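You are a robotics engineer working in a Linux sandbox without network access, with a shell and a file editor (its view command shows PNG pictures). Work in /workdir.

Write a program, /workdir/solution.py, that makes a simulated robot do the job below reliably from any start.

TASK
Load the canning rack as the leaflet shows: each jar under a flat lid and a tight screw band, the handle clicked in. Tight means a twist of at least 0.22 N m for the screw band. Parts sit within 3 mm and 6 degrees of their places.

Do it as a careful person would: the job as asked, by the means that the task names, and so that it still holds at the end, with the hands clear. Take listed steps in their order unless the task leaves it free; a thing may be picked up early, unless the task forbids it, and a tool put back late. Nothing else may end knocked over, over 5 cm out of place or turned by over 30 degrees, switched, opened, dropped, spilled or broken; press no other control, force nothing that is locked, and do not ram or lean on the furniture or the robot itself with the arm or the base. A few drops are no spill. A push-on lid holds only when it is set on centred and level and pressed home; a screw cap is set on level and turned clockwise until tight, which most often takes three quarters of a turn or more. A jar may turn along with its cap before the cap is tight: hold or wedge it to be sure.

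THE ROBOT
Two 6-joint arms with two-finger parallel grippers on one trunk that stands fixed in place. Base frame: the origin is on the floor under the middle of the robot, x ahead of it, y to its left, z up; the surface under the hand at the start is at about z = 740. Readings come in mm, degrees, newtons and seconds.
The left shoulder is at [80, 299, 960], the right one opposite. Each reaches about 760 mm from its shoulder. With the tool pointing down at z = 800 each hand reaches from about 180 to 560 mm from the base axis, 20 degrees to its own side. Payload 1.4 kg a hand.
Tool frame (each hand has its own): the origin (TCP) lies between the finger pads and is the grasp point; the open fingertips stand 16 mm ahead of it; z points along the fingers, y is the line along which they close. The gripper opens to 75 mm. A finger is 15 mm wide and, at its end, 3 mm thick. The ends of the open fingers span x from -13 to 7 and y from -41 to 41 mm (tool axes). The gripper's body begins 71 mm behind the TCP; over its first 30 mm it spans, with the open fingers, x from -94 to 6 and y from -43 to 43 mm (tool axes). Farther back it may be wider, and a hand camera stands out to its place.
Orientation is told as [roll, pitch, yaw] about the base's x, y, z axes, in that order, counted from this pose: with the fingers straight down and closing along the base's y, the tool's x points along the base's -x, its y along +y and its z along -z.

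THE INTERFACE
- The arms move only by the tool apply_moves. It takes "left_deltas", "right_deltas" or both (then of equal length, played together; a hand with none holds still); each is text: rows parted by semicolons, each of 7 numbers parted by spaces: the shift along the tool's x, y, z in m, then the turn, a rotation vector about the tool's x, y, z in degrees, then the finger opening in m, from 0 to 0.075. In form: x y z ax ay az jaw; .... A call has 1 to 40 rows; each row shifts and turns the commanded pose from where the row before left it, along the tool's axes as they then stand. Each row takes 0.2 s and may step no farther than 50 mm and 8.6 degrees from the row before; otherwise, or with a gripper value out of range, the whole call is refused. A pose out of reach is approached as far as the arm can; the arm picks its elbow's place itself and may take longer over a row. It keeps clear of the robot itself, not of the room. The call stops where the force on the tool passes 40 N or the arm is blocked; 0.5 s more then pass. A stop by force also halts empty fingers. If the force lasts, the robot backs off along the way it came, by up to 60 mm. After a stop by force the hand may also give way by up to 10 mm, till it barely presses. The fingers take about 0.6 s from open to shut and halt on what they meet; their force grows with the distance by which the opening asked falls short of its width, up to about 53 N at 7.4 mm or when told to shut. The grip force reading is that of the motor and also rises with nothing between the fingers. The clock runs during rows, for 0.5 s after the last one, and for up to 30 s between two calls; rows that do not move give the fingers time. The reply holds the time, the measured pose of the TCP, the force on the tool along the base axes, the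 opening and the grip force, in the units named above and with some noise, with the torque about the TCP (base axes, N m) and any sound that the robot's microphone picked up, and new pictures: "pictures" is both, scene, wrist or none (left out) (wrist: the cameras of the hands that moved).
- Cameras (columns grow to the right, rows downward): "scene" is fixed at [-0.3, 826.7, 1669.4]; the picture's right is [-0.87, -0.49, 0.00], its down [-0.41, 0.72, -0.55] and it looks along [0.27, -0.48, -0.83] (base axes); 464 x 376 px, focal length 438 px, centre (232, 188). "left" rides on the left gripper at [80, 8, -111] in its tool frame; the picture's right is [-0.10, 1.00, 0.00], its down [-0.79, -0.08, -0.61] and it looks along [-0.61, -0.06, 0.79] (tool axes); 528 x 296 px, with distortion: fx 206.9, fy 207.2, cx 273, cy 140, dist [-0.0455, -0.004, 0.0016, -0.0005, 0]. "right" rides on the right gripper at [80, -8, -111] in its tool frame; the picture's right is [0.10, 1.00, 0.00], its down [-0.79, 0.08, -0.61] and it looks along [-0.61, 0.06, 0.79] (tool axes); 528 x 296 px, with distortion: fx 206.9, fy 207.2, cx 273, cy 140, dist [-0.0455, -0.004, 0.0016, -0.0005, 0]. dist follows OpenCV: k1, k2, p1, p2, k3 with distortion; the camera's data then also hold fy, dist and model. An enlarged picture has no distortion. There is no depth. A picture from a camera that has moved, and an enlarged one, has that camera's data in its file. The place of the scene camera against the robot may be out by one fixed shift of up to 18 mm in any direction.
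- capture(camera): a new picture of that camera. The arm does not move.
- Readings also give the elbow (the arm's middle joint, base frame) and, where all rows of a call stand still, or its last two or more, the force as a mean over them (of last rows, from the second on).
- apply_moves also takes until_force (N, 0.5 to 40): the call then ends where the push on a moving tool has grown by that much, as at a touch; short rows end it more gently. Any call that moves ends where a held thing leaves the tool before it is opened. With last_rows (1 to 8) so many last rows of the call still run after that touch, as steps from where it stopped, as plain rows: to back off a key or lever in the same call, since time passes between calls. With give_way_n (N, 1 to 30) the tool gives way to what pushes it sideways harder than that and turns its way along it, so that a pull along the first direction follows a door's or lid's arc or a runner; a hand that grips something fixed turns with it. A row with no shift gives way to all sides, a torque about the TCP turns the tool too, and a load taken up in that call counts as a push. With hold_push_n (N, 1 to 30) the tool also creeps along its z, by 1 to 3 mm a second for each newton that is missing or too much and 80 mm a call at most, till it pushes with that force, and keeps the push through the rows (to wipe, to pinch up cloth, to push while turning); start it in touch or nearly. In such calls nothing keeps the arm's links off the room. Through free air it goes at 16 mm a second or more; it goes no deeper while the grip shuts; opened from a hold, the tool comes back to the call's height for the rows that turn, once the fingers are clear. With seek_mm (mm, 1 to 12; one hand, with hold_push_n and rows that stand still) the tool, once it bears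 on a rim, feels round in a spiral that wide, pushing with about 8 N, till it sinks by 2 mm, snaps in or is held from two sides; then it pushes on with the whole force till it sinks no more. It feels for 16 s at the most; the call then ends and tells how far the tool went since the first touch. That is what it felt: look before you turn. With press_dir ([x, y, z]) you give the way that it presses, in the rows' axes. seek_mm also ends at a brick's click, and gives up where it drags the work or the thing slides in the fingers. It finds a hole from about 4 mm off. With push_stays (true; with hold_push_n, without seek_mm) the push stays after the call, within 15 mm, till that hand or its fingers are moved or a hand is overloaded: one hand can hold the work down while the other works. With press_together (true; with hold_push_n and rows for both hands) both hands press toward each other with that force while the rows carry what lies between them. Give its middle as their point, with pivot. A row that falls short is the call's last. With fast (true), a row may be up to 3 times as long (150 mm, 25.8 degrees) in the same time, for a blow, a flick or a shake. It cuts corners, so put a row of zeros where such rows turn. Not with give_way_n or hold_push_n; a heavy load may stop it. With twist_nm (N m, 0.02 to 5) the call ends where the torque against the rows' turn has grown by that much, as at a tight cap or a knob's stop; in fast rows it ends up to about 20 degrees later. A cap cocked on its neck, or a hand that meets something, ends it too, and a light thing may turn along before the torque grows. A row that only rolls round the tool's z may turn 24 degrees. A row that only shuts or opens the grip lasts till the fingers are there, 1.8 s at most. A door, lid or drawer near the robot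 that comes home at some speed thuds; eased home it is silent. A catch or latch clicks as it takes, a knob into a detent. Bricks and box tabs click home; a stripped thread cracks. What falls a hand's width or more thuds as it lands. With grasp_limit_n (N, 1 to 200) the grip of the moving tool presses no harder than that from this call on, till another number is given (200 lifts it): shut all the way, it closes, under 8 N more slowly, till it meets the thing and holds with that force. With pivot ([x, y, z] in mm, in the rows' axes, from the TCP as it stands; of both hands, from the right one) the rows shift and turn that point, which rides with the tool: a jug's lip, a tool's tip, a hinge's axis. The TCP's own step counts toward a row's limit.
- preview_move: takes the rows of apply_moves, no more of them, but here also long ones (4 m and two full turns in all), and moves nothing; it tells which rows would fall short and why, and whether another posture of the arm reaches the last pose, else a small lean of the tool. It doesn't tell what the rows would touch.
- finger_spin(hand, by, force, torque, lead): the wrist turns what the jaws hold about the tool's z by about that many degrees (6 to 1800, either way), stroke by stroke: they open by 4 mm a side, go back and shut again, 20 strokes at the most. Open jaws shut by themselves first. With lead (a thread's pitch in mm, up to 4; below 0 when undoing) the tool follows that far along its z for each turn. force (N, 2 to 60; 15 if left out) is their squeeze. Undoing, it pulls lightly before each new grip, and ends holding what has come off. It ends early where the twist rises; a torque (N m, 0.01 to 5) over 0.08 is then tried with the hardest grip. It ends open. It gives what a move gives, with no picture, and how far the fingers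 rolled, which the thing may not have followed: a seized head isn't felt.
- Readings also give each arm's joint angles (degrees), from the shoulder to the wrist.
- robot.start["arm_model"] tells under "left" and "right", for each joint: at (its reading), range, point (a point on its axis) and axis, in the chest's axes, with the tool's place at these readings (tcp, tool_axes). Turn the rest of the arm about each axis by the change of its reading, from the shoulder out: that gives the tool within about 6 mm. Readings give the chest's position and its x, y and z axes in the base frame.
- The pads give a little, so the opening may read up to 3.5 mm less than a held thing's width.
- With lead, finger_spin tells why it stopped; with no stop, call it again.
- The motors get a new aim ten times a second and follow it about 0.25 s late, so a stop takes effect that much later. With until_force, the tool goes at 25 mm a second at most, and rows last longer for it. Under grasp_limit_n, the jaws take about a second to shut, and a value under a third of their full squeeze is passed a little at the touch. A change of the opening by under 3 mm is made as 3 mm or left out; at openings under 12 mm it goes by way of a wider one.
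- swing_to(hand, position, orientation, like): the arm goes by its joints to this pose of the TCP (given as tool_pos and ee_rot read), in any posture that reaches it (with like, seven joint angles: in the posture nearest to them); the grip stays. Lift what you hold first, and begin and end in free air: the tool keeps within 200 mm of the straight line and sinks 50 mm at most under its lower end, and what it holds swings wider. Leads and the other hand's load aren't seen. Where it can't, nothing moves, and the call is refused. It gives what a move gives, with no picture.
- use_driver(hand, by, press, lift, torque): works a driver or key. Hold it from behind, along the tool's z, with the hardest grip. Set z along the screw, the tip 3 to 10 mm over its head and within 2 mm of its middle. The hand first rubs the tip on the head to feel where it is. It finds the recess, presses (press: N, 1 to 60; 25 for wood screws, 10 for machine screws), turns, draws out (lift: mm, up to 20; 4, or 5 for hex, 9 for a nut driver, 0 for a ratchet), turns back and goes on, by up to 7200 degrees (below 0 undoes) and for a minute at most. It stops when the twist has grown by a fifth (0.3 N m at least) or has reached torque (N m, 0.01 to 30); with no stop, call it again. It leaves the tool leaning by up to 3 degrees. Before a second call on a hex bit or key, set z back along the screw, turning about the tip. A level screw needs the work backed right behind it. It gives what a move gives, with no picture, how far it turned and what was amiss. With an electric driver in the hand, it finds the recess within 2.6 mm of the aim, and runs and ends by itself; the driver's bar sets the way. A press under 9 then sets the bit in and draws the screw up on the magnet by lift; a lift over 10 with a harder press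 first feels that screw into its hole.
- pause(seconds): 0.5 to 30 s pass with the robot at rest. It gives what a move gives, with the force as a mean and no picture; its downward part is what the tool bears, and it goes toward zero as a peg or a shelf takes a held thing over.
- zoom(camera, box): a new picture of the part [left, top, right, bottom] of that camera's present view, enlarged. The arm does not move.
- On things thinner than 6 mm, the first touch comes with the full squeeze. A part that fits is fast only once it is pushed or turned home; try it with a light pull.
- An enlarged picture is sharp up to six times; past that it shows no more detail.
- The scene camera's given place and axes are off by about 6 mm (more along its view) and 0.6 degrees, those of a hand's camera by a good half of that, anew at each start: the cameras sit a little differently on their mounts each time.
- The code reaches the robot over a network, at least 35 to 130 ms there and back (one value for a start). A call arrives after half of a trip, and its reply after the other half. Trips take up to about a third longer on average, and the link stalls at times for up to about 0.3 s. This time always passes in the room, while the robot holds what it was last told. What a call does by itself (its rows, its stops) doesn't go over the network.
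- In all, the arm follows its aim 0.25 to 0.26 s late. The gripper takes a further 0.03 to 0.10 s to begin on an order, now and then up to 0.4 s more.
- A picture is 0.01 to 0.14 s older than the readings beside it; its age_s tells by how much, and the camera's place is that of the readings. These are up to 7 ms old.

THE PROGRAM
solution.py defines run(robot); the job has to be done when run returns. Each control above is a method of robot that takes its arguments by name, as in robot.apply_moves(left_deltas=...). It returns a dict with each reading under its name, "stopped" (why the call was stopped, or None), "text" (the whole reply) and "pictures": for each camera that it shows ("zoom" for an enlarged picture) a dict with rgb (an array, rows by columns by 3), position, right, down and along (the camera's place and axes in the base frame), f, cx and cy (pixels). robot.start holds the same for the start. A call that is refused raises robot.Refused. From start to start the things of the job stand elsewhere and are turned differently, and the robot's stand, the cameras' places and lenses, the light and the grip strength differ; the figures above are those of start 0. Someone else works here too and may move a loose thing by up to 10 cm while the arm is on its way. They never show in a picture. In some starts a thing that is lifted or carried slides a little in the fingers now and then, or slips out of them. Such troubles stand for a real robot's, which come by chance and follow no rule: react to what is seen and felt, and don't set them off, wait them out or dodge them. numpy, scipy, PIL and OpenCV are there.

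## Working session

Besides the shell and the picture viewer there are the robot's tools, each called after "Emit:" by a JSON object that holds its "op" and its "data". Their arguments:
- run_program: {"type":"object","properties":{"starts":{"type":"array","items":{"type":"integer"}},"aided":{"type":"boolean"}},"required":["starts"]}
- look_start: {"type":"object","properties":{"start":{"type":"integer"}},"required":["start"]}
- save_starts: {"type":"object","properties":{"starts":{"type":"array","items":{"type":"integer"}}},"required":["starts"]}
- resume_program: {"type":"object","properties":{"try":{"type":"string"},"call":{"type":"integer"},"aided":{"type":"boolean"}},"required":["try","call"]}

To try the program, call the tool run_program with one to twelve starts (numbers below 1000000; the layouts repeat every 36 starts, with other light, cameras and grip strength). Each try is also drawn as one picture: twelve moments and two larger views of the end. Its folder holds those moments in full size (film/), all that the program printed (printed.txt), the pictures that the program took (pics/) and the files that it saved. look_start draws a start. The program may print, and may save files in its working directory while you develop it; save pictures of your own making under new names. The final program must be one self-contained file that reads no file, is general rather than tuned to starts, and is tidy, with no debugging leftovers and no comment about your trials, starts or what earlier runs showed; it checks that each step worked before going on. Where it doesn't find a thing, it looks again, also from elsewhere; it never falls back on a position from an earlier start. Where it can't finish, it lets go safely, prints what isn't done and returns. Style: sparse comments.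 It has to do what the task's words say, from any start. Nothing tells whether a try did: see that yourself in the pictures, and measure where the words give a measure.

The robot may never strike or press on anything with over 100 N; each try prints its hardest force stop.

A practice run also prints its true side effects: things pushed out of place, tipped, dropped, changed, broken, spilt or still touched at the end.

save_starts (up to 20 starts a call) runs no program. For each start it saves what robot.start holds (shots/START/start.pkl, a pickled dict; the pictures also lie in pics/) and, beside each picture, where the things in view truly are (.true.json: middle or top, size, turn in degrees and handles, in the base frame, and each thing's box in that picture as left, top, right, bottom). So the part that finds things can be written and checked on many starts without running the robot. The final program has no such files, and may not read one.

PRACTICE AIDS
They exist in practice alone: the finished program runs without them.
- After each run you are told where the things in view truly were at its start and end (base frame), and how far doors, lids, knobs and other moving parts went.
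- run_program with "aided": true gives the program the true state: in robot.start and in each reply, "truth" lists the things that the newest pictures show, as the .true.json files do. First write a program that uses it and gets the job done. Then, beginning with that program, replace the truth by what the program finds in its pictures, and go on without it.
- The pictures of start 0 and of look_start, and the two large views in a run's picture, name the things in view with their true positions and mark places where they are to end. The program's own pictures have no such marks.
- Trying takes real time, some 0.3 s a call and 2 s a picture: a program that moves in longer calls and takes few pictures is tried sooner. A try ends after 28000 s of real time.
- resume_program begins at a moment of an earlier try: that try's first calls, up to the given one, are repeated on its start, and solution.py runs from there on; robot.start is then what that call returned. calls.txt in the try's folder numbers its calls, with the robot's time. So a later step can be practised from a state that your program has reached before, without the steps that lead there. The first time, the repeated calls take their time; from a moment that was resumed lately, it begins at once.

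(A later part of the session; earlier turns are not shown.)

```bash
cd /workdir/dev; ls; wc -l m_*.py; cat mk.sh; cat m_geo.py m_vis.py
```

```text
D16.pkl
D21.pkl
M16.pkl
M17.pkl
S18.pkl
a1.py
a2.py
a3.py
a4.py
a5.py
a6.py
a7.py
a8.py
a9.py
b1.py
b10.py
b2.py
b3.py
b4.py
b5.py
b6.py
b7.py
b8.py
b9.py
bias.py
c1.py
c2.py
c3.py
c4.py
c5.py
c6.py
c7.py
c8.py
c9.py
cal.pkl
cal0.py
cam0.py
cmd.py
cmdat.py
d1.py
d2.py
d3.py
d4.py
data.py
e1.py
e10.py
e11.py
e2.py
e3.py
e4.py
e5.py
e6.py
e7.py
e8.py
e9.py
exp1.py
exp10.py
exp11.py
exp2.py
exp3.py
exp4.py
exp5.py
exp6.py
exp7.py
exp8.py
exp9.py
f1.py
f2.py
f3.py
f4.py
g1.py
g2.py
g3.py
g4.py
geo.py
kin.py
kin0.py
kn.py
kn2.py
lo.py
logwrap.py
m_arm.py
m_cal.py
m_core.py
m_dev.py
m_geo.py
m_job.py
m_vis.py
m_work.py
mk.sh
mock.py
old
ov.py
ov2.py
pl.py
pnp0.py
rel.py
res.py
rows.pkl
rs.py
s1.png
s2.png
sheet.png
sheet.py
so.py
so2.py
sq.py
t1.py
t2.py
t3.py
t4.py
tools.py
tr.py
x1.py
x2.py
   300 m_arm.py
    38 m_cal.py
   416 m_core.py
    64 m_dev.py
   136 m_geo.py
   259 m_job.py
   425 m_vis.py
   717 m_work.py
  2355 total
#!/bin/bash
cd /workdir/dev; cat m_geo.py m_vis.py m_arm.py m_job.py m_work.py m_dev.py "$@" > /workdir/solution.py; python3 -m pyflakes ../solution.py 2>/dev/null || python3 -m py_compile ../solution.py
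import copy
import itertools
from dataclasses import dataclass, field

import cv2
import numpy as np
from scipy import ndimage
from scipy.optimize import least_squares
from scipy.spatial.transform import Rotation

TABLE, BOARD = 740.0, 750.0
PLATE = TABLE + 7.0
SIDE = {"left": 1, "right": -1}
DOWN = np.diag([-1.0, 1.0, -1.0])
UP = np.array([0.0, 0.0, 1.0])
Q_LOW = np.array([-148.0, -88, 2, -88, 2, -118])
Q_HIGH = np.array([173.0, 118, 175, 88, 178, 118])


# ---------------------------------------------------------------- geometry

def rx(deg):
    c, s = np.cos(np.radians(deg)), np.sin(np.radians(deg))
    return np.array([[1, 0, 0], [0, c, -s], [0, s, c]])


def ry(deg):
    c, s = np.cos(np.radians(deg)), np.sin(np.radians(deg))
    return np.array([[c, 0, s], [0, 1, 0], [-s, 0, c]])


def rz(deg):
    c, s = np.cos(np.radians(deg)), np.sin(np.radians(deg))
    return np.array([[c, -s, 0], [s, c, 0], [0, 0, 1]])


def rot(vector):
    return cv2.Rodrigues(np.radians(np.asarray(vector, float)))[0]


def rotvec(matrix):
    return Rotation.from_matrix(matrix).as_rotvec(degrees=True)


def polar(radius, deg, z=0.0):
    return np.array([radius * np.cos(np.radians(deg)), radius * np.sin(np.radians(deg)), z])


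def bearing(v):
    return float(np.degrees(np.arctan2(v[1], v[0])))


def wrap(deg, period=360.0):
    return (deg + period / 2) % period - period / 2


def flat(v):
    return np.hypot(np.asarray(v)[..., 0], np.asarray(v)[..., 1])


def lean_of(axis):
    return float(np.degrees(np.arccos(np.clip(axis[2], -1, 1))))


def levelling(axis):
    """The least turn that sets an axis upright."""
    return rot(np.cross(axis, UP) * lean_of(axis) / (flat(axis) + 1e-9))


def circle(radius, z=0.0, step=30.0):
    a = np.radians(np.arange(0, 360, step))
    return np.c_[radius * np.cos(a), radius * np.sin(a), np.full(len(a), z)]


def at_height(p, z):
    return np.array([p[0], p[1], z], float)


def tool(yaw, tilt):
    """Tool axes with a level closing line, the fingers leaning forward by tilt."""
    return rz(yaw) @ ry(-tilt) @ DOWN


def chain(side, q):
    """Joint origins, joint axes, link mass centres and the tool pose."""
    r1 = rz(-side * q[0])
    r2 = r1 @ ry(q[1])
    r3 = r2 @ ry(q[2] - 90)
    r4 = r3 @ ry(q[3] - 90)
    r5 = r4 @ rx(side * (q[4] - 90))
    r6 = r5 @ rz(side * q[5]) @ DOWN
    base = np.array([60.0, 300.0 * side, 960.0])
    shoulder = base + 20 * r1[:, 0]
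    elbow = shoulder + 264 * r2[:, 2]
    wrist = elbow + r3 @ [245, 0, 60]
    hand = wrist - 74 * r4[:, 2]
    origins = np.array([base, shoulder, elbow, wrist, hand, hand])
    axes = np.array([-side * UP, r1[:, 1], r1[:, 1], r1[:, 1], side * r4[:, 0], side * r5[:, 2]])
    centres = np.array([base, shoulder + 130 * r2[:, 2], elbow + r3 @ [120, 0, 55],
                        wrist - 55 * r4[:, 2], hand, hand + r6 @ [15, 0, 80]])
    return origins, axes, centres, hand + r6 @ [44, 0, 166.33], r6


def forward(side, q):
    return chain(side, q)[3:]


def inverse(side, p, axes):
    w = p - axes @ [44, 0, 166.33] - [60, 300 * side, 960]
    turn = bearing(w)
    m = rz(-turn) @ axes @ DOWN
    pitch = np.arctan2(m[0, 2], m[2, 2])
    u, v = flat(w) - 20 + 74 * np.sin(pitch), w[2] + 74 * np.cos(pitch)
    upper, fore = 264.0, np.hypot(245, 60)
    bend = np.arccos(np.clip((u * u + v * v - upper ** 2 - fore ** 2) / (2 * upper * fore), -1, 1))
    q2 = np.arctan2(u, v) - np.arctan2(fore * np.sin(bend), upper + fore * np.cos(bend))
    q3 = bend + np.arctan2(60, 245)
    return np.degrees([-side * np.radians(turn), q2, q3, pitch - q2 - q3 + np.pi,
                       np.pi / 2 - side * np.arcsin(np.clip(m[1, 2], -1, 1)),
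                       side * np.arctan2(m[1, 0], m[1, 1])])


def wrench_torques(side, q, force, moment=(0, 0, 0)):
    """Joint torques (N m) that balance a push and a twist exerted by the tool."""
    origins, axes, _, p, _ = chain(side, q)
    return (np.cross(axes, p - origins) @ force) / 1000 + axes @ moment


def weight_torques(side, q):
    origins, axes, centres, _, _ = chain(side, q)
    mass = np.array([0, 1.47, 0.98, 0.47, 0.4, 0.6])
    moments = np.cumsum((mass[:, None] * centres)[::-1], 0)[::-1]
    lever = moments - np.cumsum(mass[::-1])[::-1, None] * origins
    return (axes[:, 0] * lever[:, 1] - axes[:, 1] * lever[:, 0]) * 9.81e-3


# ---------------------------------------------------------------- cameras

def tones(rgb):
    """Brightness, redness and yellowness, in which edges count alike in shade and in glare."""
    r, g, b = np.moveaxis(np.log(np.asarray(rgb, np.float32) + 12), -1, 0)
    return np.stack([(r + g + b) / 3, 1.4 * (r - g), 1.4 * (g - b)], -1)


class View:
    """A picture with its lens and its place in the room."""

    def __init__(self, picture, p, axes):
        self.rgb, self.blurred = picture["rgb"], {}
        self.p, self.axes = p, axes
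        self.focal = np.array([picture["f"], picture.get("fy", picture["f"])])
        self.dist = np.array(picture.get("dist", np.zeros(5)), float)
        self.centre = np.array([picture["cx"], picture["cy"]]) - (0.95 if self.dist.any() else 0.5)
        self.open = np.zeros(self.rgb.shape[:2], np.uint8)
        self.open[2:-2, 2:-2] = 1

    def placed(self, p, axes):
        other = copy.copy(self)
        other.p, other.axes = p, axes
        return other

    def project(self, points):
        c = (np.asarray(points, float) - self.p) @ self.axes
        depth = np.maximum(c[..., 2], 1e-3)
        x, y = np.clip(c[..., 0] / depth, -1.9, 1.9), np.clip(c[..., 1] / depth, -1.1, 1.1)
        k1, k2, p1, p2, k3 = self.dist
        r2 = x * x + y * y
        gain = 1 + r2 * (k1 + r2 * (k2 + r2 * k3))
        return np.stack([x * gain + 2 * p1 * x * y + p2 * (r2 + 2 * x * x),
                         y * gain + p1 * (r2 + 2 * y * y) + 2 * p2 * x * y], -1) * self.focal + self.centre

    def scale(self, point):
        return self.focal[0] / np.linalg.norm(point - self.p)

    def onto(self, point, z):
        """Where the line of sight through a point meets a level."""
        return self.p + (point - self.p) * (z - self.p[2]) / (point[2] - self.p[2])

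    def without(self, *solids):
        """The same view, blind where these convex clouds of points stand."""
        other = copy.copy(self)
        other.open = self.open.copy()
        for points in solids:
            cv2.fillConvexPoly(other.open, cv2.convexHull(np.rint(self.project(points)).astype(np.int32)), 0)
        return other

    def free(self, pixels):
        h, w = self.open.shape
        at = np.rint(pixels).astype(int)
        return self.open[at[..., 1].clip(0, h - 1), at[..., 0].clip(0, w - 1)] > 0

    def sample(self, pixels, blur=0.0):
        if blur not in self.blurred:
            image = self.rgb.astype(np.float32)
            self.blurred[blur] = cv2.GaussianBlur(image, (0, 0), blur) if blur else image
        uv = np.asarray(pixels, np.float32)
        return cv2.remap(self.blurred[blur], uv[..., 0], uv[..., 1], cv2.INTER_LINEAR, borderMode=cv2.BORDER_REPLICATE)

    def footprint(self, z):
        """Middle and half width of what the picture shows well on a level."""
        grid = at_height(self.p, z) + lattice(20, 420, 420, 0)
        grid = grid[self.free(self.project(grid)) & (flat(grid - self.p) < 1.5 * (self.p[2] - z))]
        low, high = (grid.min(0), grid.max(0)) if len(grid) else (at_height(self.p, z),) * 2
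        return (low + high) / 2, int((high - low).max() / 2 + 20)

    def from_above(self, centre, half, step=1.0, axes=np.eye(3)):
        """The picture as seen square on to a plane through centre, and where it is valid."""
        g = np.arange(-half, half + step / 2, step)
        grid = centre + g[:, None, None] * axes[:, 0] + g[None, :, None] * axes[:, 1]
        pixels = self.project(grid)
        blur = round(0.3 * step * self.scale(centre), 1)
        return self.sample(pixels, blur if blur > 0.4 else 0.0), self.free(pixels), grid


def peaks(score, size, least):
    i, j = np.nonzero((score == ndimage.maximum_filter(score, size)) & (score > least))
    order = np.argsort(-score[i, j])
    return i[order], j[order]


# ---------------------------------------------------------------- outlines

def normals_of(view, points, tangents):
    pixels = view.project(points)
    along = view.project(points + 0.01 * tangents) - pixels
    return pixels, along[..., ::-1] * [1, -1] / (np.linalg.norm(along, axis=-1, keepdims=True) + 1e-12)


def find_edges(view, pixels, normals, reach, weights):
    """Offsets along the normals to the best edges nearby, and how clear they are."""
    offsets = np.arange(-reach - 1, reach + 1.1, 0.5)
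    grid = pixels[:, None] + offsets[None, :, None] * normals[:, None]
    along = normals[:, ::-1] * [-1, 1]
    colour = sum(view.sample(grid + s * along[:, None], 0.7) for s in (-2, -1, 0, 1, 2)) / 5
    t = tones(colour) * weights
    steps = np.linalg.norm(t[:, 4:] - t[:, :-4], axis=-1) * view.free(grid[:, 2:-2])
    offsets, rows = offsets[2:-2], np.arange(len(pixels))
    k = np.clip((steps * np.exp(-0.5 * (offsets / reach) ** 2)).argmax(1), 2, len(offsets) - 3)
    # the edge lies where the colour itself is half way, not its logarithm
    window = colour[rows[:, None], k[:, None] + np.arange(-2, 7)]
    change = window[:, -1] - window[:, 0]
    share = ((window - window[:, :1]) * change[:, None]).sum(-1) / ((change ** 2).sum(-1)[:, None] + 1e-6)
    shift = np.clip(0.5 * (4.5 - share.clip(0, 1).sum(1)), -1, 1)
    return offsets[k] + shift, np.clip(steps[rows, k] / 0.2 - 0.25, 0, 1)


def fit_edges(view, edges, centre, axes, spread, weights):
    """Place and axes of a thing whose edges lie within 3 mm of the guess, and the share of them that is seen."""
    prior, scale, x = np.array(spread, float), view.scale(centre), np.zeros(5)

    def turned(v):
        return axes @ rot([v[3], v[4], 0])

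    for reach in (3.0 * scale, 2.0 * scale, 1.2 * scale, 3, 2.5):
        def outline(v):
            return centre + v[:3] + edges[0] @ turned(v).T

        pixels, normals = normals_of(view, outline(x), edges[1] @ turned(x).T)
        slopes = np.array([((view.project(outline(x + 0.1 * e)) - pixels) * normals).sum(1) / 0.1 for e in np.eye(5)]).T
        found, clear = find_edges(view, pixels, normals, max(reach, 2.5), weights)
        step, noise = np.zeros(5), 0.6 + 0.3 * scale
        for width in np.geomspace(max(reach, 2), max(reach / 4, 0.6), 6):
            weight = clear / (1 + ((found - slopes @ step) / width) ** 2) ** 2 / noise ** 2
            step = np.linalg.solve(slopes.T * weight @ slopes + np.diag(prior ** -2),
                                   slopes.T @ (weight * found) - x / prior ** 2)
        x = x + step
    hits = (np.abs(found - slopes @ step) < 0.7 + 0.1 * scale) & (clear > 0.2)
    return centre + x[:3], turned(x), hits.sum() / max(view.free(pixels).sum(), 0.7 * len(hits))


def along_line(corners, count):
    t = (np.arange(count)[:, None] + 0.5) / count
    points = np.concatenate([a + t * (b - a) for a, b in zip(corners, corners[1:])])
    return points, np.repeat(np.diff(corners, axis=0), count, 0)


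def silhouette(view, profile, centre, axes):
    """Evenly spread points and tangents round a convex turned shape, in its own axes."""
    cloud = np.concatenate([circle(r, z, 10) for r, z in profile])
    pixels = view.project(centre + cloud @ axes.T).astype(np.float32)
    hull = cv2.convexHull(pixels, returnPoints=False).ravel()
    hull = np.r_[hull, hull[0]]
    run = np.r_[0, np.cumsum(np.linalg.norm(np.diff(pixels[hull], axis=0), axis=1))]
    points = np.array([np.interp(np.arange(72) / 72 * run[-1], run, c) for c in cloud[hull].T]).T
    return points, np.roll(points, -1, 0) - np.roll(points, 1, 0)


def contrast(view, edges, centres, axes, weights, most, gap=0.6):
    """For each of many places: how much more of a tone lies inside the outline than outside."""
    pixels, normals = normals_of(view, centres[:, None] + edges[0] @ axes.T, edges[1] @ axes.T)
    gap = 1 + gap * view.scale(centres.mean(0))
    step = (tones(view.sample(pixels - gap * normals, 1.0)) - tones(view.sample(pixels + gap * normals, 1.0))) @ weights
    seen = view.free(pixels)
    return (step.clip(-most / 2, most) * seen).sum(1) / np.maximum(seen.sum(1), 0.8 * seen.shape[1]) / most


def lattice(step, *halves):
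    return np.array(list(itertools.product(*(np.arange(-h, h + 0.01, step) for h in halves))))


# ---------------------------------------------------------------- jars, lids, bands and the handle

# Circles about the middle of a thing's top: radius, height, and how far a point may face the camera to show
OUTLINE = {
    "jar": [(20.55, -7.4, -1, 0.2), (20.65, 0.0, 0.6, 1)],
    "lid": [(24.2, -0.1, -1, 0.15), (24.2, -2.1, 0.15, 1)],
    "band": [(19.85, 0.0, -1, 1), (26.8, -0.3, -1, 0.1)],
}
RINGS = {"jar": (-6.0, [20.5]), "lid": (-1.0, [24.5]), "band": (0.0, [20.0, 27.0])}
TONE_WEIGHTS = {"jar": (0.5, 1.0, 0.3), "lid": (0.6, 1.0, 1.0), "band": (1.0, 1.0, 1.0)}
KNOB = [(10.7, 0.0), (12.5, -0.7), (13.2, -2.5), (13.2, -32.0), (12.5, -33.8), (10.7, -34.5)]
KNOB_TOP = 911.0
JELLY_TONE = (0.0, 0.6, -0.8)
JELLY = [(19.4, 30.0), (24.0, 19.0), (24.0, -27.0), (21.0, -31.0)]


def ring_kernel(radius):
    i, j = np.mgrid[-31:32, -31:32].astype(np.float32)
    weight = np.exp(-0.5 * ((np.hypot(i, j) - radius) / 0.8) ** 2)
    angle = 2 * np.arctan2(j, i)
    return np.array([weight * np.cos(angle), weight * np.sin(angle), weight]) / weight.sum()


def ring_map(view, kind, centre, half, axes=np.eye(3)):
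    """For each place round centre: how well the edges there run in this kind's circles."""
    height, radii = RINGS[kind]
    top, valid, grid = view.from_above(centre + height * axes[:, 2], half + 30, 1.0, axes)
    t = cv2.GaussianBlur(tones(top) * np.float32(TONE_WEIGHTS[kind]), (0, 0), 0.8)
    gi, gj = (cv2.Sobel(t, -1, *d) / 8 for d in ((0, 1), (1, 0)))
    power = (gi * gi + gj * gj).sum(-1) + 0.025 ** 2
    valid = ndimage.binary_erosion(valid, iterations=2).astype(np.float32)
    fields = [valid * (gi * gi - gj * gj).sum(-1) / power, valid * 2 * (gi * gj).sum(-1) / power, valid]
    kernel = sum(ring_kernel(r) for r in radii) / len(radii)
    a, b, seen = (cv2.filter2D(f, -1, k.astype(np.float32))[30:-30, 30:-30] for f, k in zip(fields, kernel))
    return (a + b) / np.maximum(seen, 0.7), grid[30:-30, 30:-30] - height * axes[:, 2]


def fit_round(view, kind, centre, depth, lean, axes=np.eye(3)):
    ring = circle(1.0, 0, 3)
    facing = ring @ polar(1, bearing((view.p - centre) @ axes))
    parts = [(ring[(facing >= low) & (facing <= high)], r, z) for r, z, low, high in OUTLINE[kind]]
    edges = np.concatenate([u * r + z * UP for u, r, z in parts]), np.concatenate([np.cross(UP, u) for u, _, _ in parts])
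    return fit_edges(view, edges, centre, axes, [20, 20, depth, lean, lean], TONE_WEIGHTS[kind])


def ring_tones(view, centre, axes, *radii, rank=50):
    pixels = view.project(centre + np.concatenate([circle(r, 0, 12) for r in radii]) @ axes.T)
    seen = view.free(pixels)
    return np.percentile(tones(view.sample(pixels[None], 0.7))[0][seen if seen.any() else ~seen], rank, 0)


def measure(view, kind, guess, within=12, depth=6.0, axes=np.eye(3)):
    """The best fit of a jar's, lid's or band's top near the guess: middle, axes and the share of edges seen."""
    best = guess, axes, 0.0
    leans = [np.zeros(3)] + [polar(16, a) for a in range(0, 360, 60)] * (kind != "jar")
    for lean in leans:
        plane = rot(lean) @ axes
        score, grid = ring_map(view, kind, guess, within, plane)
        for start in grid[peaks(score, 5, max(0.7 * score.max(), 0.2))][:2]:
            fit = fit_round(view, kind, start, depth, 0.01 if kind == "jar" else 8.0, plane)
            best = max(best, fit, key=lambda f: f[2])
        if best[2] > 0.8:
            break
    return best


def coloured_like(view, kind, centre, axes, on_jar=False):
    centre = centre + RINGS[kind][0] * axes[:, 2]
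    inner, rim, outer = (ring_tones(view, centre, axes, *radii) for radii in ((5, 10, 15), (22.5, 24), (33, 37)))
    if kind == "jar":
        glaring = inner[0] > outer[0] - 0.2 and inner[1] > 0.08
        red = ring_tones(view, centre, axes, 10, 16, rank=85)[1] > 0.8
        return inner[1] > 0.9 or ((glaring or red) and inner[2] < 0.25 + 0.2 * inner[1])
    if kind == "lid":
        glaring = inner[0] > 5.2 and rim[2] > 0.28 and inner[1] < 0.45
        return glaring or (min(inner[2], rim[2]) > 0.66 and inner[1] < 0.62 * inner[2])
    if on_jar:
        return abs(rim[1]) < 0.28 and rim[2] < min(0.45, inner[2] - 0.15)
    return abs(rim[1]) < 0.28 and rim[2] < 0.38 and inner[2] < 0.75 and inner[0] < 5.3


def find_round(view, kind, z, allowed):
    """Merit and place of all that looks like this kind on a level."""
    score, grid = ring_map(view, kind, *view.footprint(z))
    found = []
    for i, j in list(zip(*peaks(score, 25, 0.3)))[:30]:
        if allowed(grid[i, j]) and coloured_like(view, kind, grid[i, j], np.eye(3)):
            centre, axes, share = measure(view, kind, grid[i, j], 3)
            if share > 0.6 and share * score[i, j] > 0.27 and coloured_like(view, kind, centre, axes):
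                found.append((share * score[i, j], view.onto(centre, z)))
    return found


def blobs(view, z, weights, radius, least):
    """Places on a level where a tone stands out from what lies round it."""
    top, valid, grid = view.from_above(*view.footprint(z), 2.0)
    field, valid = tones(top) @ np.float32(weights), valid.astype(np.float32)
    near, far = (cv2.GaussianBlur(field * valid, (0, 0), s) / (cv2.GaussianBlur(valid, (0, 0), s) + 1e-3)
                 for s in (radius / 4, radius))
    return grid[peaks((near - far) * valid, radius, least)][:5]


def measure_knob(view, guess, within=12, depth=4.0):
    edges = silhouette(view, KNOB, guess, np.eye(3))
    centres = guess + lattice(2.0, within, within, 0)
    merit = contrast(view, edges, centres, np.eye(3), [-1, 0, 0], 0.5)
    centre = centres[merit.argmax()]
    edges = silhouette(view, KNOB, centre, np.eye(3))
    centre, _, share = fit_edges(view, edges, centre, np.eye(3), [20, 20, depth, 0.01, 0.01], (1, 0.5, 0.5))
    inside = ring_tones(view, centre - 16 * UP, np.eye(3), 3, 7)
    return share * merit.max() * (np.abs(inside[1:]).max() < 0.25), centre


def find_knob(view, allowed):
    fits = [measure_knob(view, at_height(spot, KNOB_TOP), 16) for spot in blobs(view, KNOB_TOP - 16, (-1, 0, 0), 14, 0.2)
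            if allowed(spot)]
    return [(merit, view.onto(top, KNOB_TOP)) for merit, top in fits if merit > 0.4]


def measure_rod(view, tip, axis):
    """The middle of the rod's end, at the given height along it, and the share of its edges that is seen."""
    axes = levelling(axis).T
    edges = silhouette(view, [(4.0, 0.0), (4.0, 120.0)], tip, axes)
    edges = tuple(e[edges[0][:, 2] < 70] for e in edges)
    around = circle(1.0, 0, 10)
    around = around[around @ polar(1, bearing((view.p - tip) @ axes)) > 0.2]
    edges = np.r_[edges[0], 4 * around], np.r_[edges[1], np.cross(UP, around)]
    fits = [fit_edges(view, edges, tip + shift, axes, [4, 4, 0.01, 1, 1], (1, 0.5, 0.5)) for shift in lattice(4, 8, 8, 0)]
    return max(fits, key=lambda fit: fit[2] - flat(fit[0] - tip) / 100)[::2]


def measure_socket(view, guess, within=10):
    around = circle(1.0, 0, 10)
    edges = 4.5 * around, np.cross(around, UP)
    centres = guess + lattice(0.5, within, within, 0)
    merit = contrast(view, edges, centres, np.eye(3), [-1, 0, 0], 0.4)
    centre, _, share = fit_edges(view, edges, centres[merit.argmax()], np.eye(3), [1, 1, 0.01, 0.01, 0.01], (1, 0, 0))
    return centre if merit.max() > 0.8 and share > 0.45 else None


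def lying_axes(heading):
    return rz(heading) @ ry(90)


def measure_lying(view, guess, within=12):
    """Merit, middle and the mouth's heading of a jar on its side."""
    fits = []
    for heading in range(0, 360, 12):
        axes = lying_axes(heading)
        edges, centres = silhouette(view, JELLY, guess, axes), guess + lattice(3.0, within, within, 0)
        merit = contrast(view, edges, centres, axes, JELLY_TONE, 0.25, 2.5)
        fits.append((merit.max(), centres[merit.argmax()], heading))
    first = max(fits, key=lambda f: f[0])
    other = max((f for f in fits if abs(wrap(f[2] - first[2])) > 140), key=lambda f: f[0])
    fits = []
    for _, centre, rough in (first, other):
        for heading in rough + np.arange(-9, 10, 3.0):
            axes = lying_axes(heading)
            edges, centres = silhouette(view, JELLY, centre, axes), centre + lattice(1.0, 3, 3, 0)
            merit = contrast(view, edges, centres, axes, JELLY_TONE, 0.25, 1.2)
            fits.append((merit.max(), centres[merit.argmax()], heading))
    return max(fits, key=lambda f: f[0])


def find_lying(view, allowed):
    fits = [measure_lying(view, spot) for spot in blobs(view, BOARD + 23, JELLY_TONE, 28, 0.1) if allowed(spot)]
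    return [fit for fit in fits if fit[0] > 0.4]


# ---------------------------------------------------------------- the rack

RING_RADIUS = 85.0
HOLES = np.array([polar(r, 30 + 60 * k) for r in (40, 106) for k in range(6)]
                 + [polar(RING_RADIUS, 60 * k) + polar(12, 60 * k + 120 * j) for k in range(6) for j in range(3)])


def rack_holes(rack):
    return HOLES @ rz(rack[2]).T + at_height(rack, PLATE)


def dark_spots(view, centre, half):
    top, valid, grid = view.from_above(at_height(centre, PLATE), half)
    smooth = cv2.GaussianBlur(np.log(top.mean(-1) + 25), (0, 0), 2.8)
    xx, yy, xy = (cv2.Sobel(smooth, -1, i, j) / 4 for i, j in ((2, 0), (0, 2), (1, 1)))
    e = ((xx + yy) / 2 - np.hypot((xx - yy) / 2, xy)) * 2.8 ** 2
    i, j = peaks(e, 7, 0.1)
    keep = ndimage.binary_erosion(valid, iterations=5)[i, j]
    i, j = i[keep], j[keep]
    di = (e[i - 1, j] - e[i + 1, j]) / (2 * (e[i - 1, j] - 2 * e[i, j] + e[i + 1, j]) - 1e-9)
    dj = (e[i, j - 1] - e[i, j + 1]) / (2 * (e[i, j - 1] - 2 * e[i, j] + e[i, j + 1]) - 1e-9)
    return grid[i, j] + np.c_[di, dj, 0 * di]


def vote_for_rack(spots, yaws, scales):
    best = (0.0, None, None)
    for yaw in yaws:
        for scale in scales:
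            pattern = scale * HOLES @ rz(yaw).T
            votes = (spots[:, None, :2] - pattern[None, :, :2]).reshape(-1, 2)
            low = votes.min(0)
            cells = np.rint((votes - low) / 2).astype(int)
            tally = np.zeros(cells.max(0) + 1, np.float32)
            np.add.at(tally, tuple(cells.T), 1)
            tally = cv2.GaussianBlur(tally, (7, 7), 1.3, borderType=cv2.BORDER_CONSTANT)
            peak = np.unravel_index(tally.argmax(), tally.shape)
            if tally[peak] > best[0]:
                centre = low + 2 * np.array(peak)
                best = (tally[peak], np.r_[centre, yaw], pattern + at_height(centre, PLATE))
    return best[1:]


def match_rack(view, centre, half, yaws):
    """Rough rack pose, hole numbers and hole pixels in a view whose own pose may be degrees off."""
    spots = dark_spots(view, centre, half)
    if len(spots) < 8:
        return None
    rack, expected = vote_for_rack(spots, yaws, (0.9, 0.95, 1.0, 1.05, 1.1))
    holes, fitted, x = rack_holes(rack), view, np.zeros(6)
    for tolerance in (6, 5, 3, 2):
        gaps = np.linalg.norm(spots[:, None] - expected[None], axis=-1)
        ids = np.nonzero(gaps.min(0) < tolerance)[0]
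        if len(ids) < 8:
            return None
        pixels = fitted.project(spots[gaps.argmin(0)[ids]])

        def misfit(v):
            seen = view.placed(view.p + v[:3], rot(v[3:]) @ view.axes).project(holes[ids])
            return np.r_[(seen - pixels).ravel() / 0.3, v / [25, 25, 25, 5, 5, 5]]

        x = least_squares(misfit, x, loss="soft_l1").x
        fitted = view.placed(view.p + x[:3], rot(x[3:]) @ view.axes)
        spots, expected = dark_spots(fitted, rack, 130), holes
        if len(spots) < 8:
            return None
    return (rack, ids, pixels) if len(ids) >= 13 else None


def track_rack(view, rack, within, turn):
    """The rack's pose near the given one, the plate's height, and how many holes tell so."""
    spots = dark_spots(view, rack, 125 + within)
    best = (0.0, None, None)
    for yaw in np.arange(-turn, turn + 0.1, 1.5):
        offsets = spots[:, None] - rack_holes(rack + [0, 0, yaw])[None]
        near = np.argwhere(flat(offsets) < within)
        shifts = offsets[tuple(near.T)]
        agree = np.exp(-(flat(shifts[:, None] - shifts[None]) / 2.5) ** 2)
        if len(near) and agree.sum(1).max() > best[0]:
            k = agree.sum(1).argmax()
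            best = agree[k].sum(), near[agree[k] > 0.25], np.r_[shifts[k, :2], yaw, 0]
    if best[0] < 2:
        return rack, PLATE, 0
    pixels, scale = view.project(spots[best[1][:, 0]]), view.scale(at_height(rack, PLATE))

    def misfit(x):
        seen = view.project(rack_holes(rack + x[:3])[best[1][:, 1]] + x[3] * UP)
        return np.r_[(seen - pixels).ravel() / scale / 0.4, x[2] / turn, x[3] / 3]

    fit = least_squares(misfit, best[2], loss="cauchy")
    return rack + fit.x[:3], PLATE + fit.x[3], int((flat(fit.fun[:-2].reshape(-1, 2)) < 3).sum())
```

```bash
cd /workdir/dev; cat m_arm.py
```

```text
# ---------------------------------------------------------------- the arms

class Failed(Exception):
    """A step did not work."""


FINGER_EDGE = np.array([[-26.7, 37.5, -11], [-6.4, 37.5, 15], [5, 37.5, 15.5], [6, 40, 15], [6, 42.7, 0], [6, 44.8, -12]])
# Outer points of a finger, y counted from its pad; and of the gripper's body and wrist
FINGER = np.array([[6, 3, 15.5], [-6, 3, 15.5], [6, 5, 0], [-18, 4, 0], [6, 9, -16], [-33, 6, -18],
                   [6, 16, -36], [-50, 10, -38], [6, 22, -58], [-25, 22, -58], [-70, 14, -60]])
BODY = np.array([[x, y, -71] for x in (6, -27, -60, -94) for y in (-45, -15, 15, 45)]
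                + [[x, y, -130] for x in (-9, -79) for y in (-35, 35)])


class Arm:
    """One arm: a model of where it truly is, and moves that allow for its soft, sticky joints."""

    STIFFNESS = np.radians([80.0, 80, 80, 10, 10, 10])
    # degrees by which a joint trails its command: unloaded, and per N m as it sinks and as it lifts
    FRICTION = np.array([[0.3, 0.25, 0.3, 0.6, 0.5, 0.45], [0, 0.075, 0.09, 0.3, 0.3, 0], [0, 0.135, 0.15, 0.35, 0.3, 0]])
    BREAKAWAY = np.array([0.15, 0.4, 0.3, 0.05, 0.22, 0.2])
    PLAY = np.array([0.25, 0.8, 0.8, 0.07, 0.05, 0.05])
    # joint offsets, flex, play, shift of the tool, turn of the camera, shift and lean of the whole
    PRIOR = np.r_[np.zeros(6), -0.04, -0.05, -0.05, -0.58, -0.66, -0.2, -0.125, 0, 0, 0, -0.02, -0.05, np.zeros(11)]
    SPREAD = np.r_[1, 1.5, 1.5, 3, 3, 3, 0.01, 0.04, 0.04, 0.2, 0.2, 0.01, 0.035, 0.01, 0.01, 0.02, 0.02, 0.03,
                   1, 1, 1, 0.35, 0.35, 0.35, 20, 20, 20, 0.5, 0.7]

    def __init__(self, robot, hand):
        self.robot, self.hand, self.side = robot, hand, SIDE[hand]
        self.base = np.array([60.0, 300.0 * self.side, 960.0])
        self.model = self.PRIOR.copy()
        self.load, self.held, self.snapped = 0.0, np.zeros((0, 3)), False
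        self.take(robot.start)
        self.command, self.jaw = self.read, min(self.width, 75.0)
        picture = robot.start["pictures"][hand]
        self.mount = self.read[1].T @ (np.array(picture["position"]) - self.read[0])
        self.mount_axes = self.read[1].T @ np.array([picture[k] for k in ("right", "down", "along")]).T
        self.lens = View(picture, self.mount, self.mount_axes)

    def take(self, reply):
        self.reply = reply
        angles = Rotation.from_euler("xyz", reply[self.hand + "_ee_rot"], degrees=True)
        self.read = np.array(reply[self.hand + "_tool_pos"], float), angles.as_matrix() @ DOWN
        self.q, self.width = inverse(self.side, *self.read), reply[self.hand + "_grip_width"]
        self.snapped |= any(sound in reply.get("text", "") for sound in ("snap", "click"))

    def lead(self):
        return inverse(self.side, *self.command) - self.q

    def state(self):
        """The joints' readings and the motors' torques."""
        return self.q, weight_torques(self.side, self.q) + self.STIFFNESS * self.lead()

    def slack(self, torques, model):
        """By how much the joints truly stand off their readings."""
        return model[:6] + model[6:12] * torques + model[12:18] * np.tanh(torques / self.PLAY)

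    def pose(self, state=None, model=None):
        q, torques = state or self.state()
        m = self.model if model is None else model
        p, axes = forward(self.side, q + self.slack(torques, m))
        lean = rx(m[27]) @ ry(m[28])
        return self.base + m[24:27] + lean @ (p + axes @ m[18:21] - self.base), lean @ axes

    def point(self, offset):
        p, axes = self.pose()
        return p + axes @ offset

    def camera(self, state=None, model=None):
        m = self.model if model is None else model
        p, axes = self.pose(state, m)
        # the mount is known against the fingertips, so the camera's own turn goes about them
        turn, tips = rot(m[21:24]), np.array([0, 0, 12.0])
        return p + axes @ (tips + turn @ (self.mount - tips)), axes @ turn @ self.mount_axes

    def joints(self, p, axes):
        """The true joint angles that give the tool this pose."""
        m = self.model
        lean = (rx(m[27]) @ ry(m[28])).T
        return inverse(self.side, self.base + lean @ (p - axes @ m[18:21] - self.base - m[24:27]), lean @ axes)

    def reaches(self, p, axes, margin=3.0):
        """Whether the joints allow a pose, and the hand keeps clear of the robot there."""
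        q = self.joints(p, axes) - self.model[:6]
        within = (q > Q_LOW + margin).all() and (q < Q_HIGH - margin).all() and q[2] > 24 + margin + abs(self.model[2])
        nearest = 172 + margin + np.clip(185 * axes[:, 2] @ polar(1, self.heading(p)), -25, 100)
        return bool(within and self.distance(p) > nearest and (p[0] > 215 + margin or self.side * p[1] > 380))

    def heading(self, p):
        return bearing(p - self.base)

    def distance(self, p):
        return float(flat(p[:2] - self.base[:2]))

    def drawn_in(self, p, axes, limit=1000.0):
        """The position, moved toward or away from the arm's base till it is in reach."""
        radius, heading = min(self.distance(p), limit), self.heading(p)
        radii = sorted(radius + np.arange(-300, 150, 5.0), key=lambda r: abs(r - radius))
        places = (at_height(self.base, p[2]) + polar(r, heading) for r in radii if r > 100)
        return next((place for place in places if self.reaches(place, axes)), p)

    def shape(self, opening):
        """Points on the fingers, and on the body and camera, in the tool's axes."""
        finger = FINGER + [0, opening / 2, 0]
        camera = self.mount + np.array(list(itertools.product((-21, 0, 21), (-21, 21), (-25, 0)))) @ self.mount_axes.T
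        return np.r_[finger, finger * [1, -1, 1]], np.r_[BODY, camera]

    def picture(self, box=None):
        if box is None:
            return self.robot.capture(camera=self.hand)["pictures"][self.hand]
        return self.robot.zoom(camera=self.hand, box=[int(v) for v in box])["pictures"]["zoom"]

    def look(self, *clouds):
        """A view without the hand's own parts; enlarged round some points if there are any."""
        box = None
        if clouds:
            pixels = self.lens.placed(*self.camera()).project(np.concatenate(clouds))
            size = np.array(self.lens.rgb.shape[1::-1])
            low, high = np.clip(pixels.min(0), 0, size - 30), np.clip(pixels.max(0), 30, size)
            box = [*low, *np.maximum(high, low + 30)]
        return self.blinded(View(self.picture(box), *self.camera()))

    def blinded(self, view):
        p, axes = self.pose()
        pad = np.array([[6, -1, 17], [-8, -1, 17], [-72, -1, -62], [6, -1, -20]])
        finger = np.r_[pad, FINGER + [0.5, 1.5, 0.5]] + [0, self.width / 2, 0]
        parts = [finger[finger[:, 2] > -17], finger[finger[:, 2] < -15]]
        parts += [part * [1, -1, 1] for part in parts] + [np.r_[BODY, [[6, 66, -55], [6, -66, -55]]]]
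        return view.without(*(p + part @ axes.T for part in parts))

    def find_fingers(self):
        """Measures where the camera sits against the open fingers."""
        view = View(self.picture([175, 85, 375, 175]), self.mount, self.mount_axes)
        points, tangents = along_line(FINGER_EDGE, 6)
        edges = np.r_[points, points * [1, -1, 1]], np.r_[tangents, tangents * [-1, 1, -1]]
        shifts = lattice(1.2, 12, 12, 12)
        shift = shifts[contrast(view, edges, shifts, np.eye(3), [-1, 0, 0], 0.6).argmax()]
        shift, _, share = fit_edges(view, edges, shift, np.eye(3), [5, 5, 5, 0.01, 0.01], (1, 0, 0))
        if share > 0.7:
            self.mount = self.mount - shift
        return share > 0.7

    def sighting(self, view, rack, ids, pixels):
        """Holes seen, weighted so that no view counts for more than the arm's model can be trusted."""
        holes = rack_holes(rack)[ids]
        nudged = [view.placed(view.p + v[:3], rot(v[3:]) @ view.axes).project(holes) - view.project(holes)
                  for v in np.diag([0.4, 0.4, 0.4, 0.08, 0.08, 0.08])]
        slopes = np.reshape(nudged, (6, -1))
        noise = 0.25 + 0.15 * view.scale(holes.mean(0))
        weights = np.linalg.inv(np.linalg.cholesky(slopes.T @ slopes + noise ** 2 * np.eye(2 * len(ids))))
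        return view, self.state(), ids, pixels, weights

    def calibrate(self, sightings, rack, rack_known):
        """Fits the model, and the rack's pose unless it is known, to holes seen from several postures."""
        q = inverse(self.side, self.base + [330, 0, -100], DOWN)
        nominal = q, weight_torques(self.side, q)

        def misfit(x):
            model = self.PRIOR + x[:-3] * self.SPREAD
            holes = rack_holes(rack + x[-3:])
            out = [weights @ (view.placed(*self.camera(state, model)).project(holes[ids]) - pixels).ravel()
                   for view, state, ids, pixels, weights in sightings]
            anchor = x[-3:] / 0.3 if rack_known else (self.pose(nominal, model)[0] - forward(self.side, q)[0]) / 6
            return np.r_[np.concatenate(out), x[:-3], anchor]

        fit = least_squares(misfit, np.r_[(self.model - self.PRIOR) / self.SPREAD, 0, 0, 0], method="lm")
        self.model = self.PRIOR + fit.x[:-3] * self.SPREAD
        return rack + fit.x[-3:], np.sqrt(np.mean(fit.fun ** 2))

    def send(self, aims, wait=3):
        """Plays joint aims as rows of tool steps, then stands still for some rows."""
        p, axes = self.command
        rows = []
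        for aim in aims:
            goal, goal_axes = forward(self.side, np.clip(aim, Q_LOW + 0.3, Q_HIGH - 0.3))
            turn = rotvec(axes.T @ goal_axes)
            n = int(max(np.linalg.norm(goal - p) / 49, np.linalg.norm(turn) / 8.5)) + 1
            shift = (goal - p) / n
            for _ in range(n):
                p = p + shift
                rows.append((np.r_[axes.T @ shift / 1000, turn / n], p, axes @ rot(turn / n)))
                axes = rows[-1][2]
        rows += [(np.zeros(6), p, axes)] * wait
        for k in range(0, len(rows), 40):
            part = rows[k:k + 40]
            text = ";".join(" ".join(f"{v:.6f}" for v in (*r[0], self.jaw / 1000)) for r in part)
            reply = self.robot.apply_moves(**{self.hand + "_deltas": text}, pictures="none")
            self.take(reply)
            self.command = part[-1][1:]
            if reply["stopped"] or "out of reach" in reply["text"]:
                self.resync()
                if reply["stopped"] or k + 40 < len(rows):
                    raise Failed(f"the {self.hand} arm stopped: {reply['stopped'] or 'out of reach'}")

    def resync(self):
        """After a move that was cut short the commanded pose is unknown, so it is set outright."""
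        self.command = p, axes = forward(self.side, self.q + self.sag(self.q))
        angles = Rotation.from_matrix(axes @ DOWN).as_euler("xyz", degrees=True)
        try:
            self.take(self.robot.swing_to(hand=self.hand, position=p.tolist(), orientation=angles.tolist(),
                                          like=self.reply[self.hand + "_joint angles"]))
        except self.robot.Refused:
            pass

    def sag(self, q, force=(0, 0, 0), moment=(0, 0, 0)):
        return wrench_torques(self.side, q, self.load * UP + force, moment) / self.STIFFNESS

    def drag(self, q, way):
        weight = weight_torques(self.side, q)
        return way * (self.FRICTION[0] + np.abs(weight) * np.where(way * weight > 0, self.FRICTION[2], self.FRICTION[1]))

    def follow(self, poses, wait=3, force=(0, 0, 0), moment=(0, 0, 0)):
        """Goes through true poses while pushing and twisting as told."""
        last = self.q + self.slack(self.state()[1], self.model)
        way, aims = np.clip((self.lead() - self.sag(self.q)) / self.drag(self.q, 1), -1, 1), []
        for p, axes in poses:
            true = self.joints(p, axes)
            q = true - self.model[:6]
            way = np.clip(way + (true - last) / 0.15, -1, 1)
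            lead = self.drag(q, way) + self.sag(q, force, moment)
            aims.append(true - self.slack(weight_torques(self.side, q) + self.STIFFNESS * lead, self.model) + lead)
            last = true
        self.send(aims, wait)

    def line(self, start, end, step=30.0, turn=7.0):
        """Poses from start to end, on a way that curves round the arm's base."""
        ends = []
        for p, axes in (start, end):
            angles = Rotation.from_matrix(rz(-self.heading(p)) @ axes @ DOWN).as_euler("ZYX", degrees=True)
            ends.append(np.r_[self.distance(p), self.heading(p), p[2], angles])
        change = ends[1] - ends[0]
        n = int(max(np.linalg.norm(end[0] - start[0]) / step, np.linalg.norm(change[3:] + [change[1], 0, 0]) / turn)) + 1
        return [(at_height(self.base, z) + polar(r, heading), rz(heading + yaw) @ ry(pitch) @ rx(roll) @ DOWN)
                for r, heading, z, yaw, pitch, roll in np.linspace(*ends, n + 1)[1:]]

    def move(self, p, axes=None, step=30.0, wait=3, force=(0, 0, 0)):
        here = self.pose()
        self.follow(self.line(here, (p, here[1] if axes is None else axes), step), wait, force)

    def rise(self, height, step=15.0, wait=0):
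        p, axes = self.pose()
        self.move(self.drawn_in(p + height * UP, axes), step=step, wait=wait)

    def slopes(self, offset):
        """How far a point that rides with the tool goes for a degree of each joint."""
        origins, axes = chain(self.side, self.q)[:2]
        return np.radians(np.cross(axes, self.read[0] + self.read[1] @ offset - origins)).T

    def trim(self, target, offset, within, level, tries=5):
        """Nudges a riding point to the target with short pulses, which beat the joints' sticking."""
        extra = np.zeros(6)
        for count in range(tries + 1):
            slopes, step, error = self.slopes(offset), np.zeros(6), target - self.point(offset)
            step[[1, 3, 4]] = np.clip(np.linalg.solve(slopes[:, [1, 3, 4]], error), -2.5, 2.5)
            sizes = np.abs(step) * np.linalg.norm(slopes, axis=0)
            if flat(sizes[3:5]) < within and sizes[1] < level or count == tries:
                return count < tries
            step[sizes < [0, level, 0, 0.55 * within, 0.55 * within, 0]] = 0
            way, start, sag = np.sign(step), self.q, self.sag(self.q)
            pulse = self.drag(start, way) + way * (self.BREAKAWAY + extra) + step / [1, 1, 1, 0.72, 0.65, 1]
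            self.send([start + sag + pulse] * 2 + [start + sag + 0.8 * step], 0)
            extra = np.clip(extra + 0.6 * way * (step - self.q + start), -0.4, 0.8)

    def settle(self, target, offset, axes, within=1.0, level=2.5, step=12.0):
        """Takes a point that rides with the tool to the target, as closely as asked."""
        for _ in range(2):
            self.move(target - axes @ offset, axes, step, 2)
            if np.linalg.norm(target - self.point(offset)) < 8:
                break
        return self.trim(target, offset, within, level)

    def arc(self, offset):
        """The way of a riding point, for each millimetre of height, when the shoulder alone turns."""
        slope = self.slopes(offset)[:, 1]
        return slope / slope[2]

    def lower(self, offset, z, press):
        """Sinks by the shoulder alone, so that the other joints stay stuck where they were trimmed."""
        step = np.zeros(6)
        step[1] = max(self.point(offset)[2] - z, 1.0) / -self.slopes(offset)[2, 1]
        start = self.q + self.drag(self.q, np.sign(step))
        self.send([start + t * step + self.sag(self.q, -t * press * UP) for t in (0.4, 0.7, 1.0)], 1)

    def land(self, target, offset, axes, height, within, press):
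        """Sets a riding point down on the target from some height; gives how far off it has come to rest."""
        self.move(target + height * UP - axes @ offset, axes, 15.0, 2)
        self.trim(target + height * self.arc(offset), offset, within, 0.45 * height, 6)
        self.lower(offset, target[2] - 1, press)
        return self.point(offset) - target

    def wiggle(self, swing, press):
        """Stirs with the wrist while pressing down."""
        start = self.q + self.sag(self.q, -press * UP) + [0, 1, 0, 0, 0, 0]
        self.send([start + swing * np.array([0, 0, 0, a, b, 0]) for a, b in ((1, 0), (0, 1), (-1, 0), (0, -1), (0, 0))], 0)

    def grip(self, opening):
        self.jaw = opening
        self.send([], 1)
```

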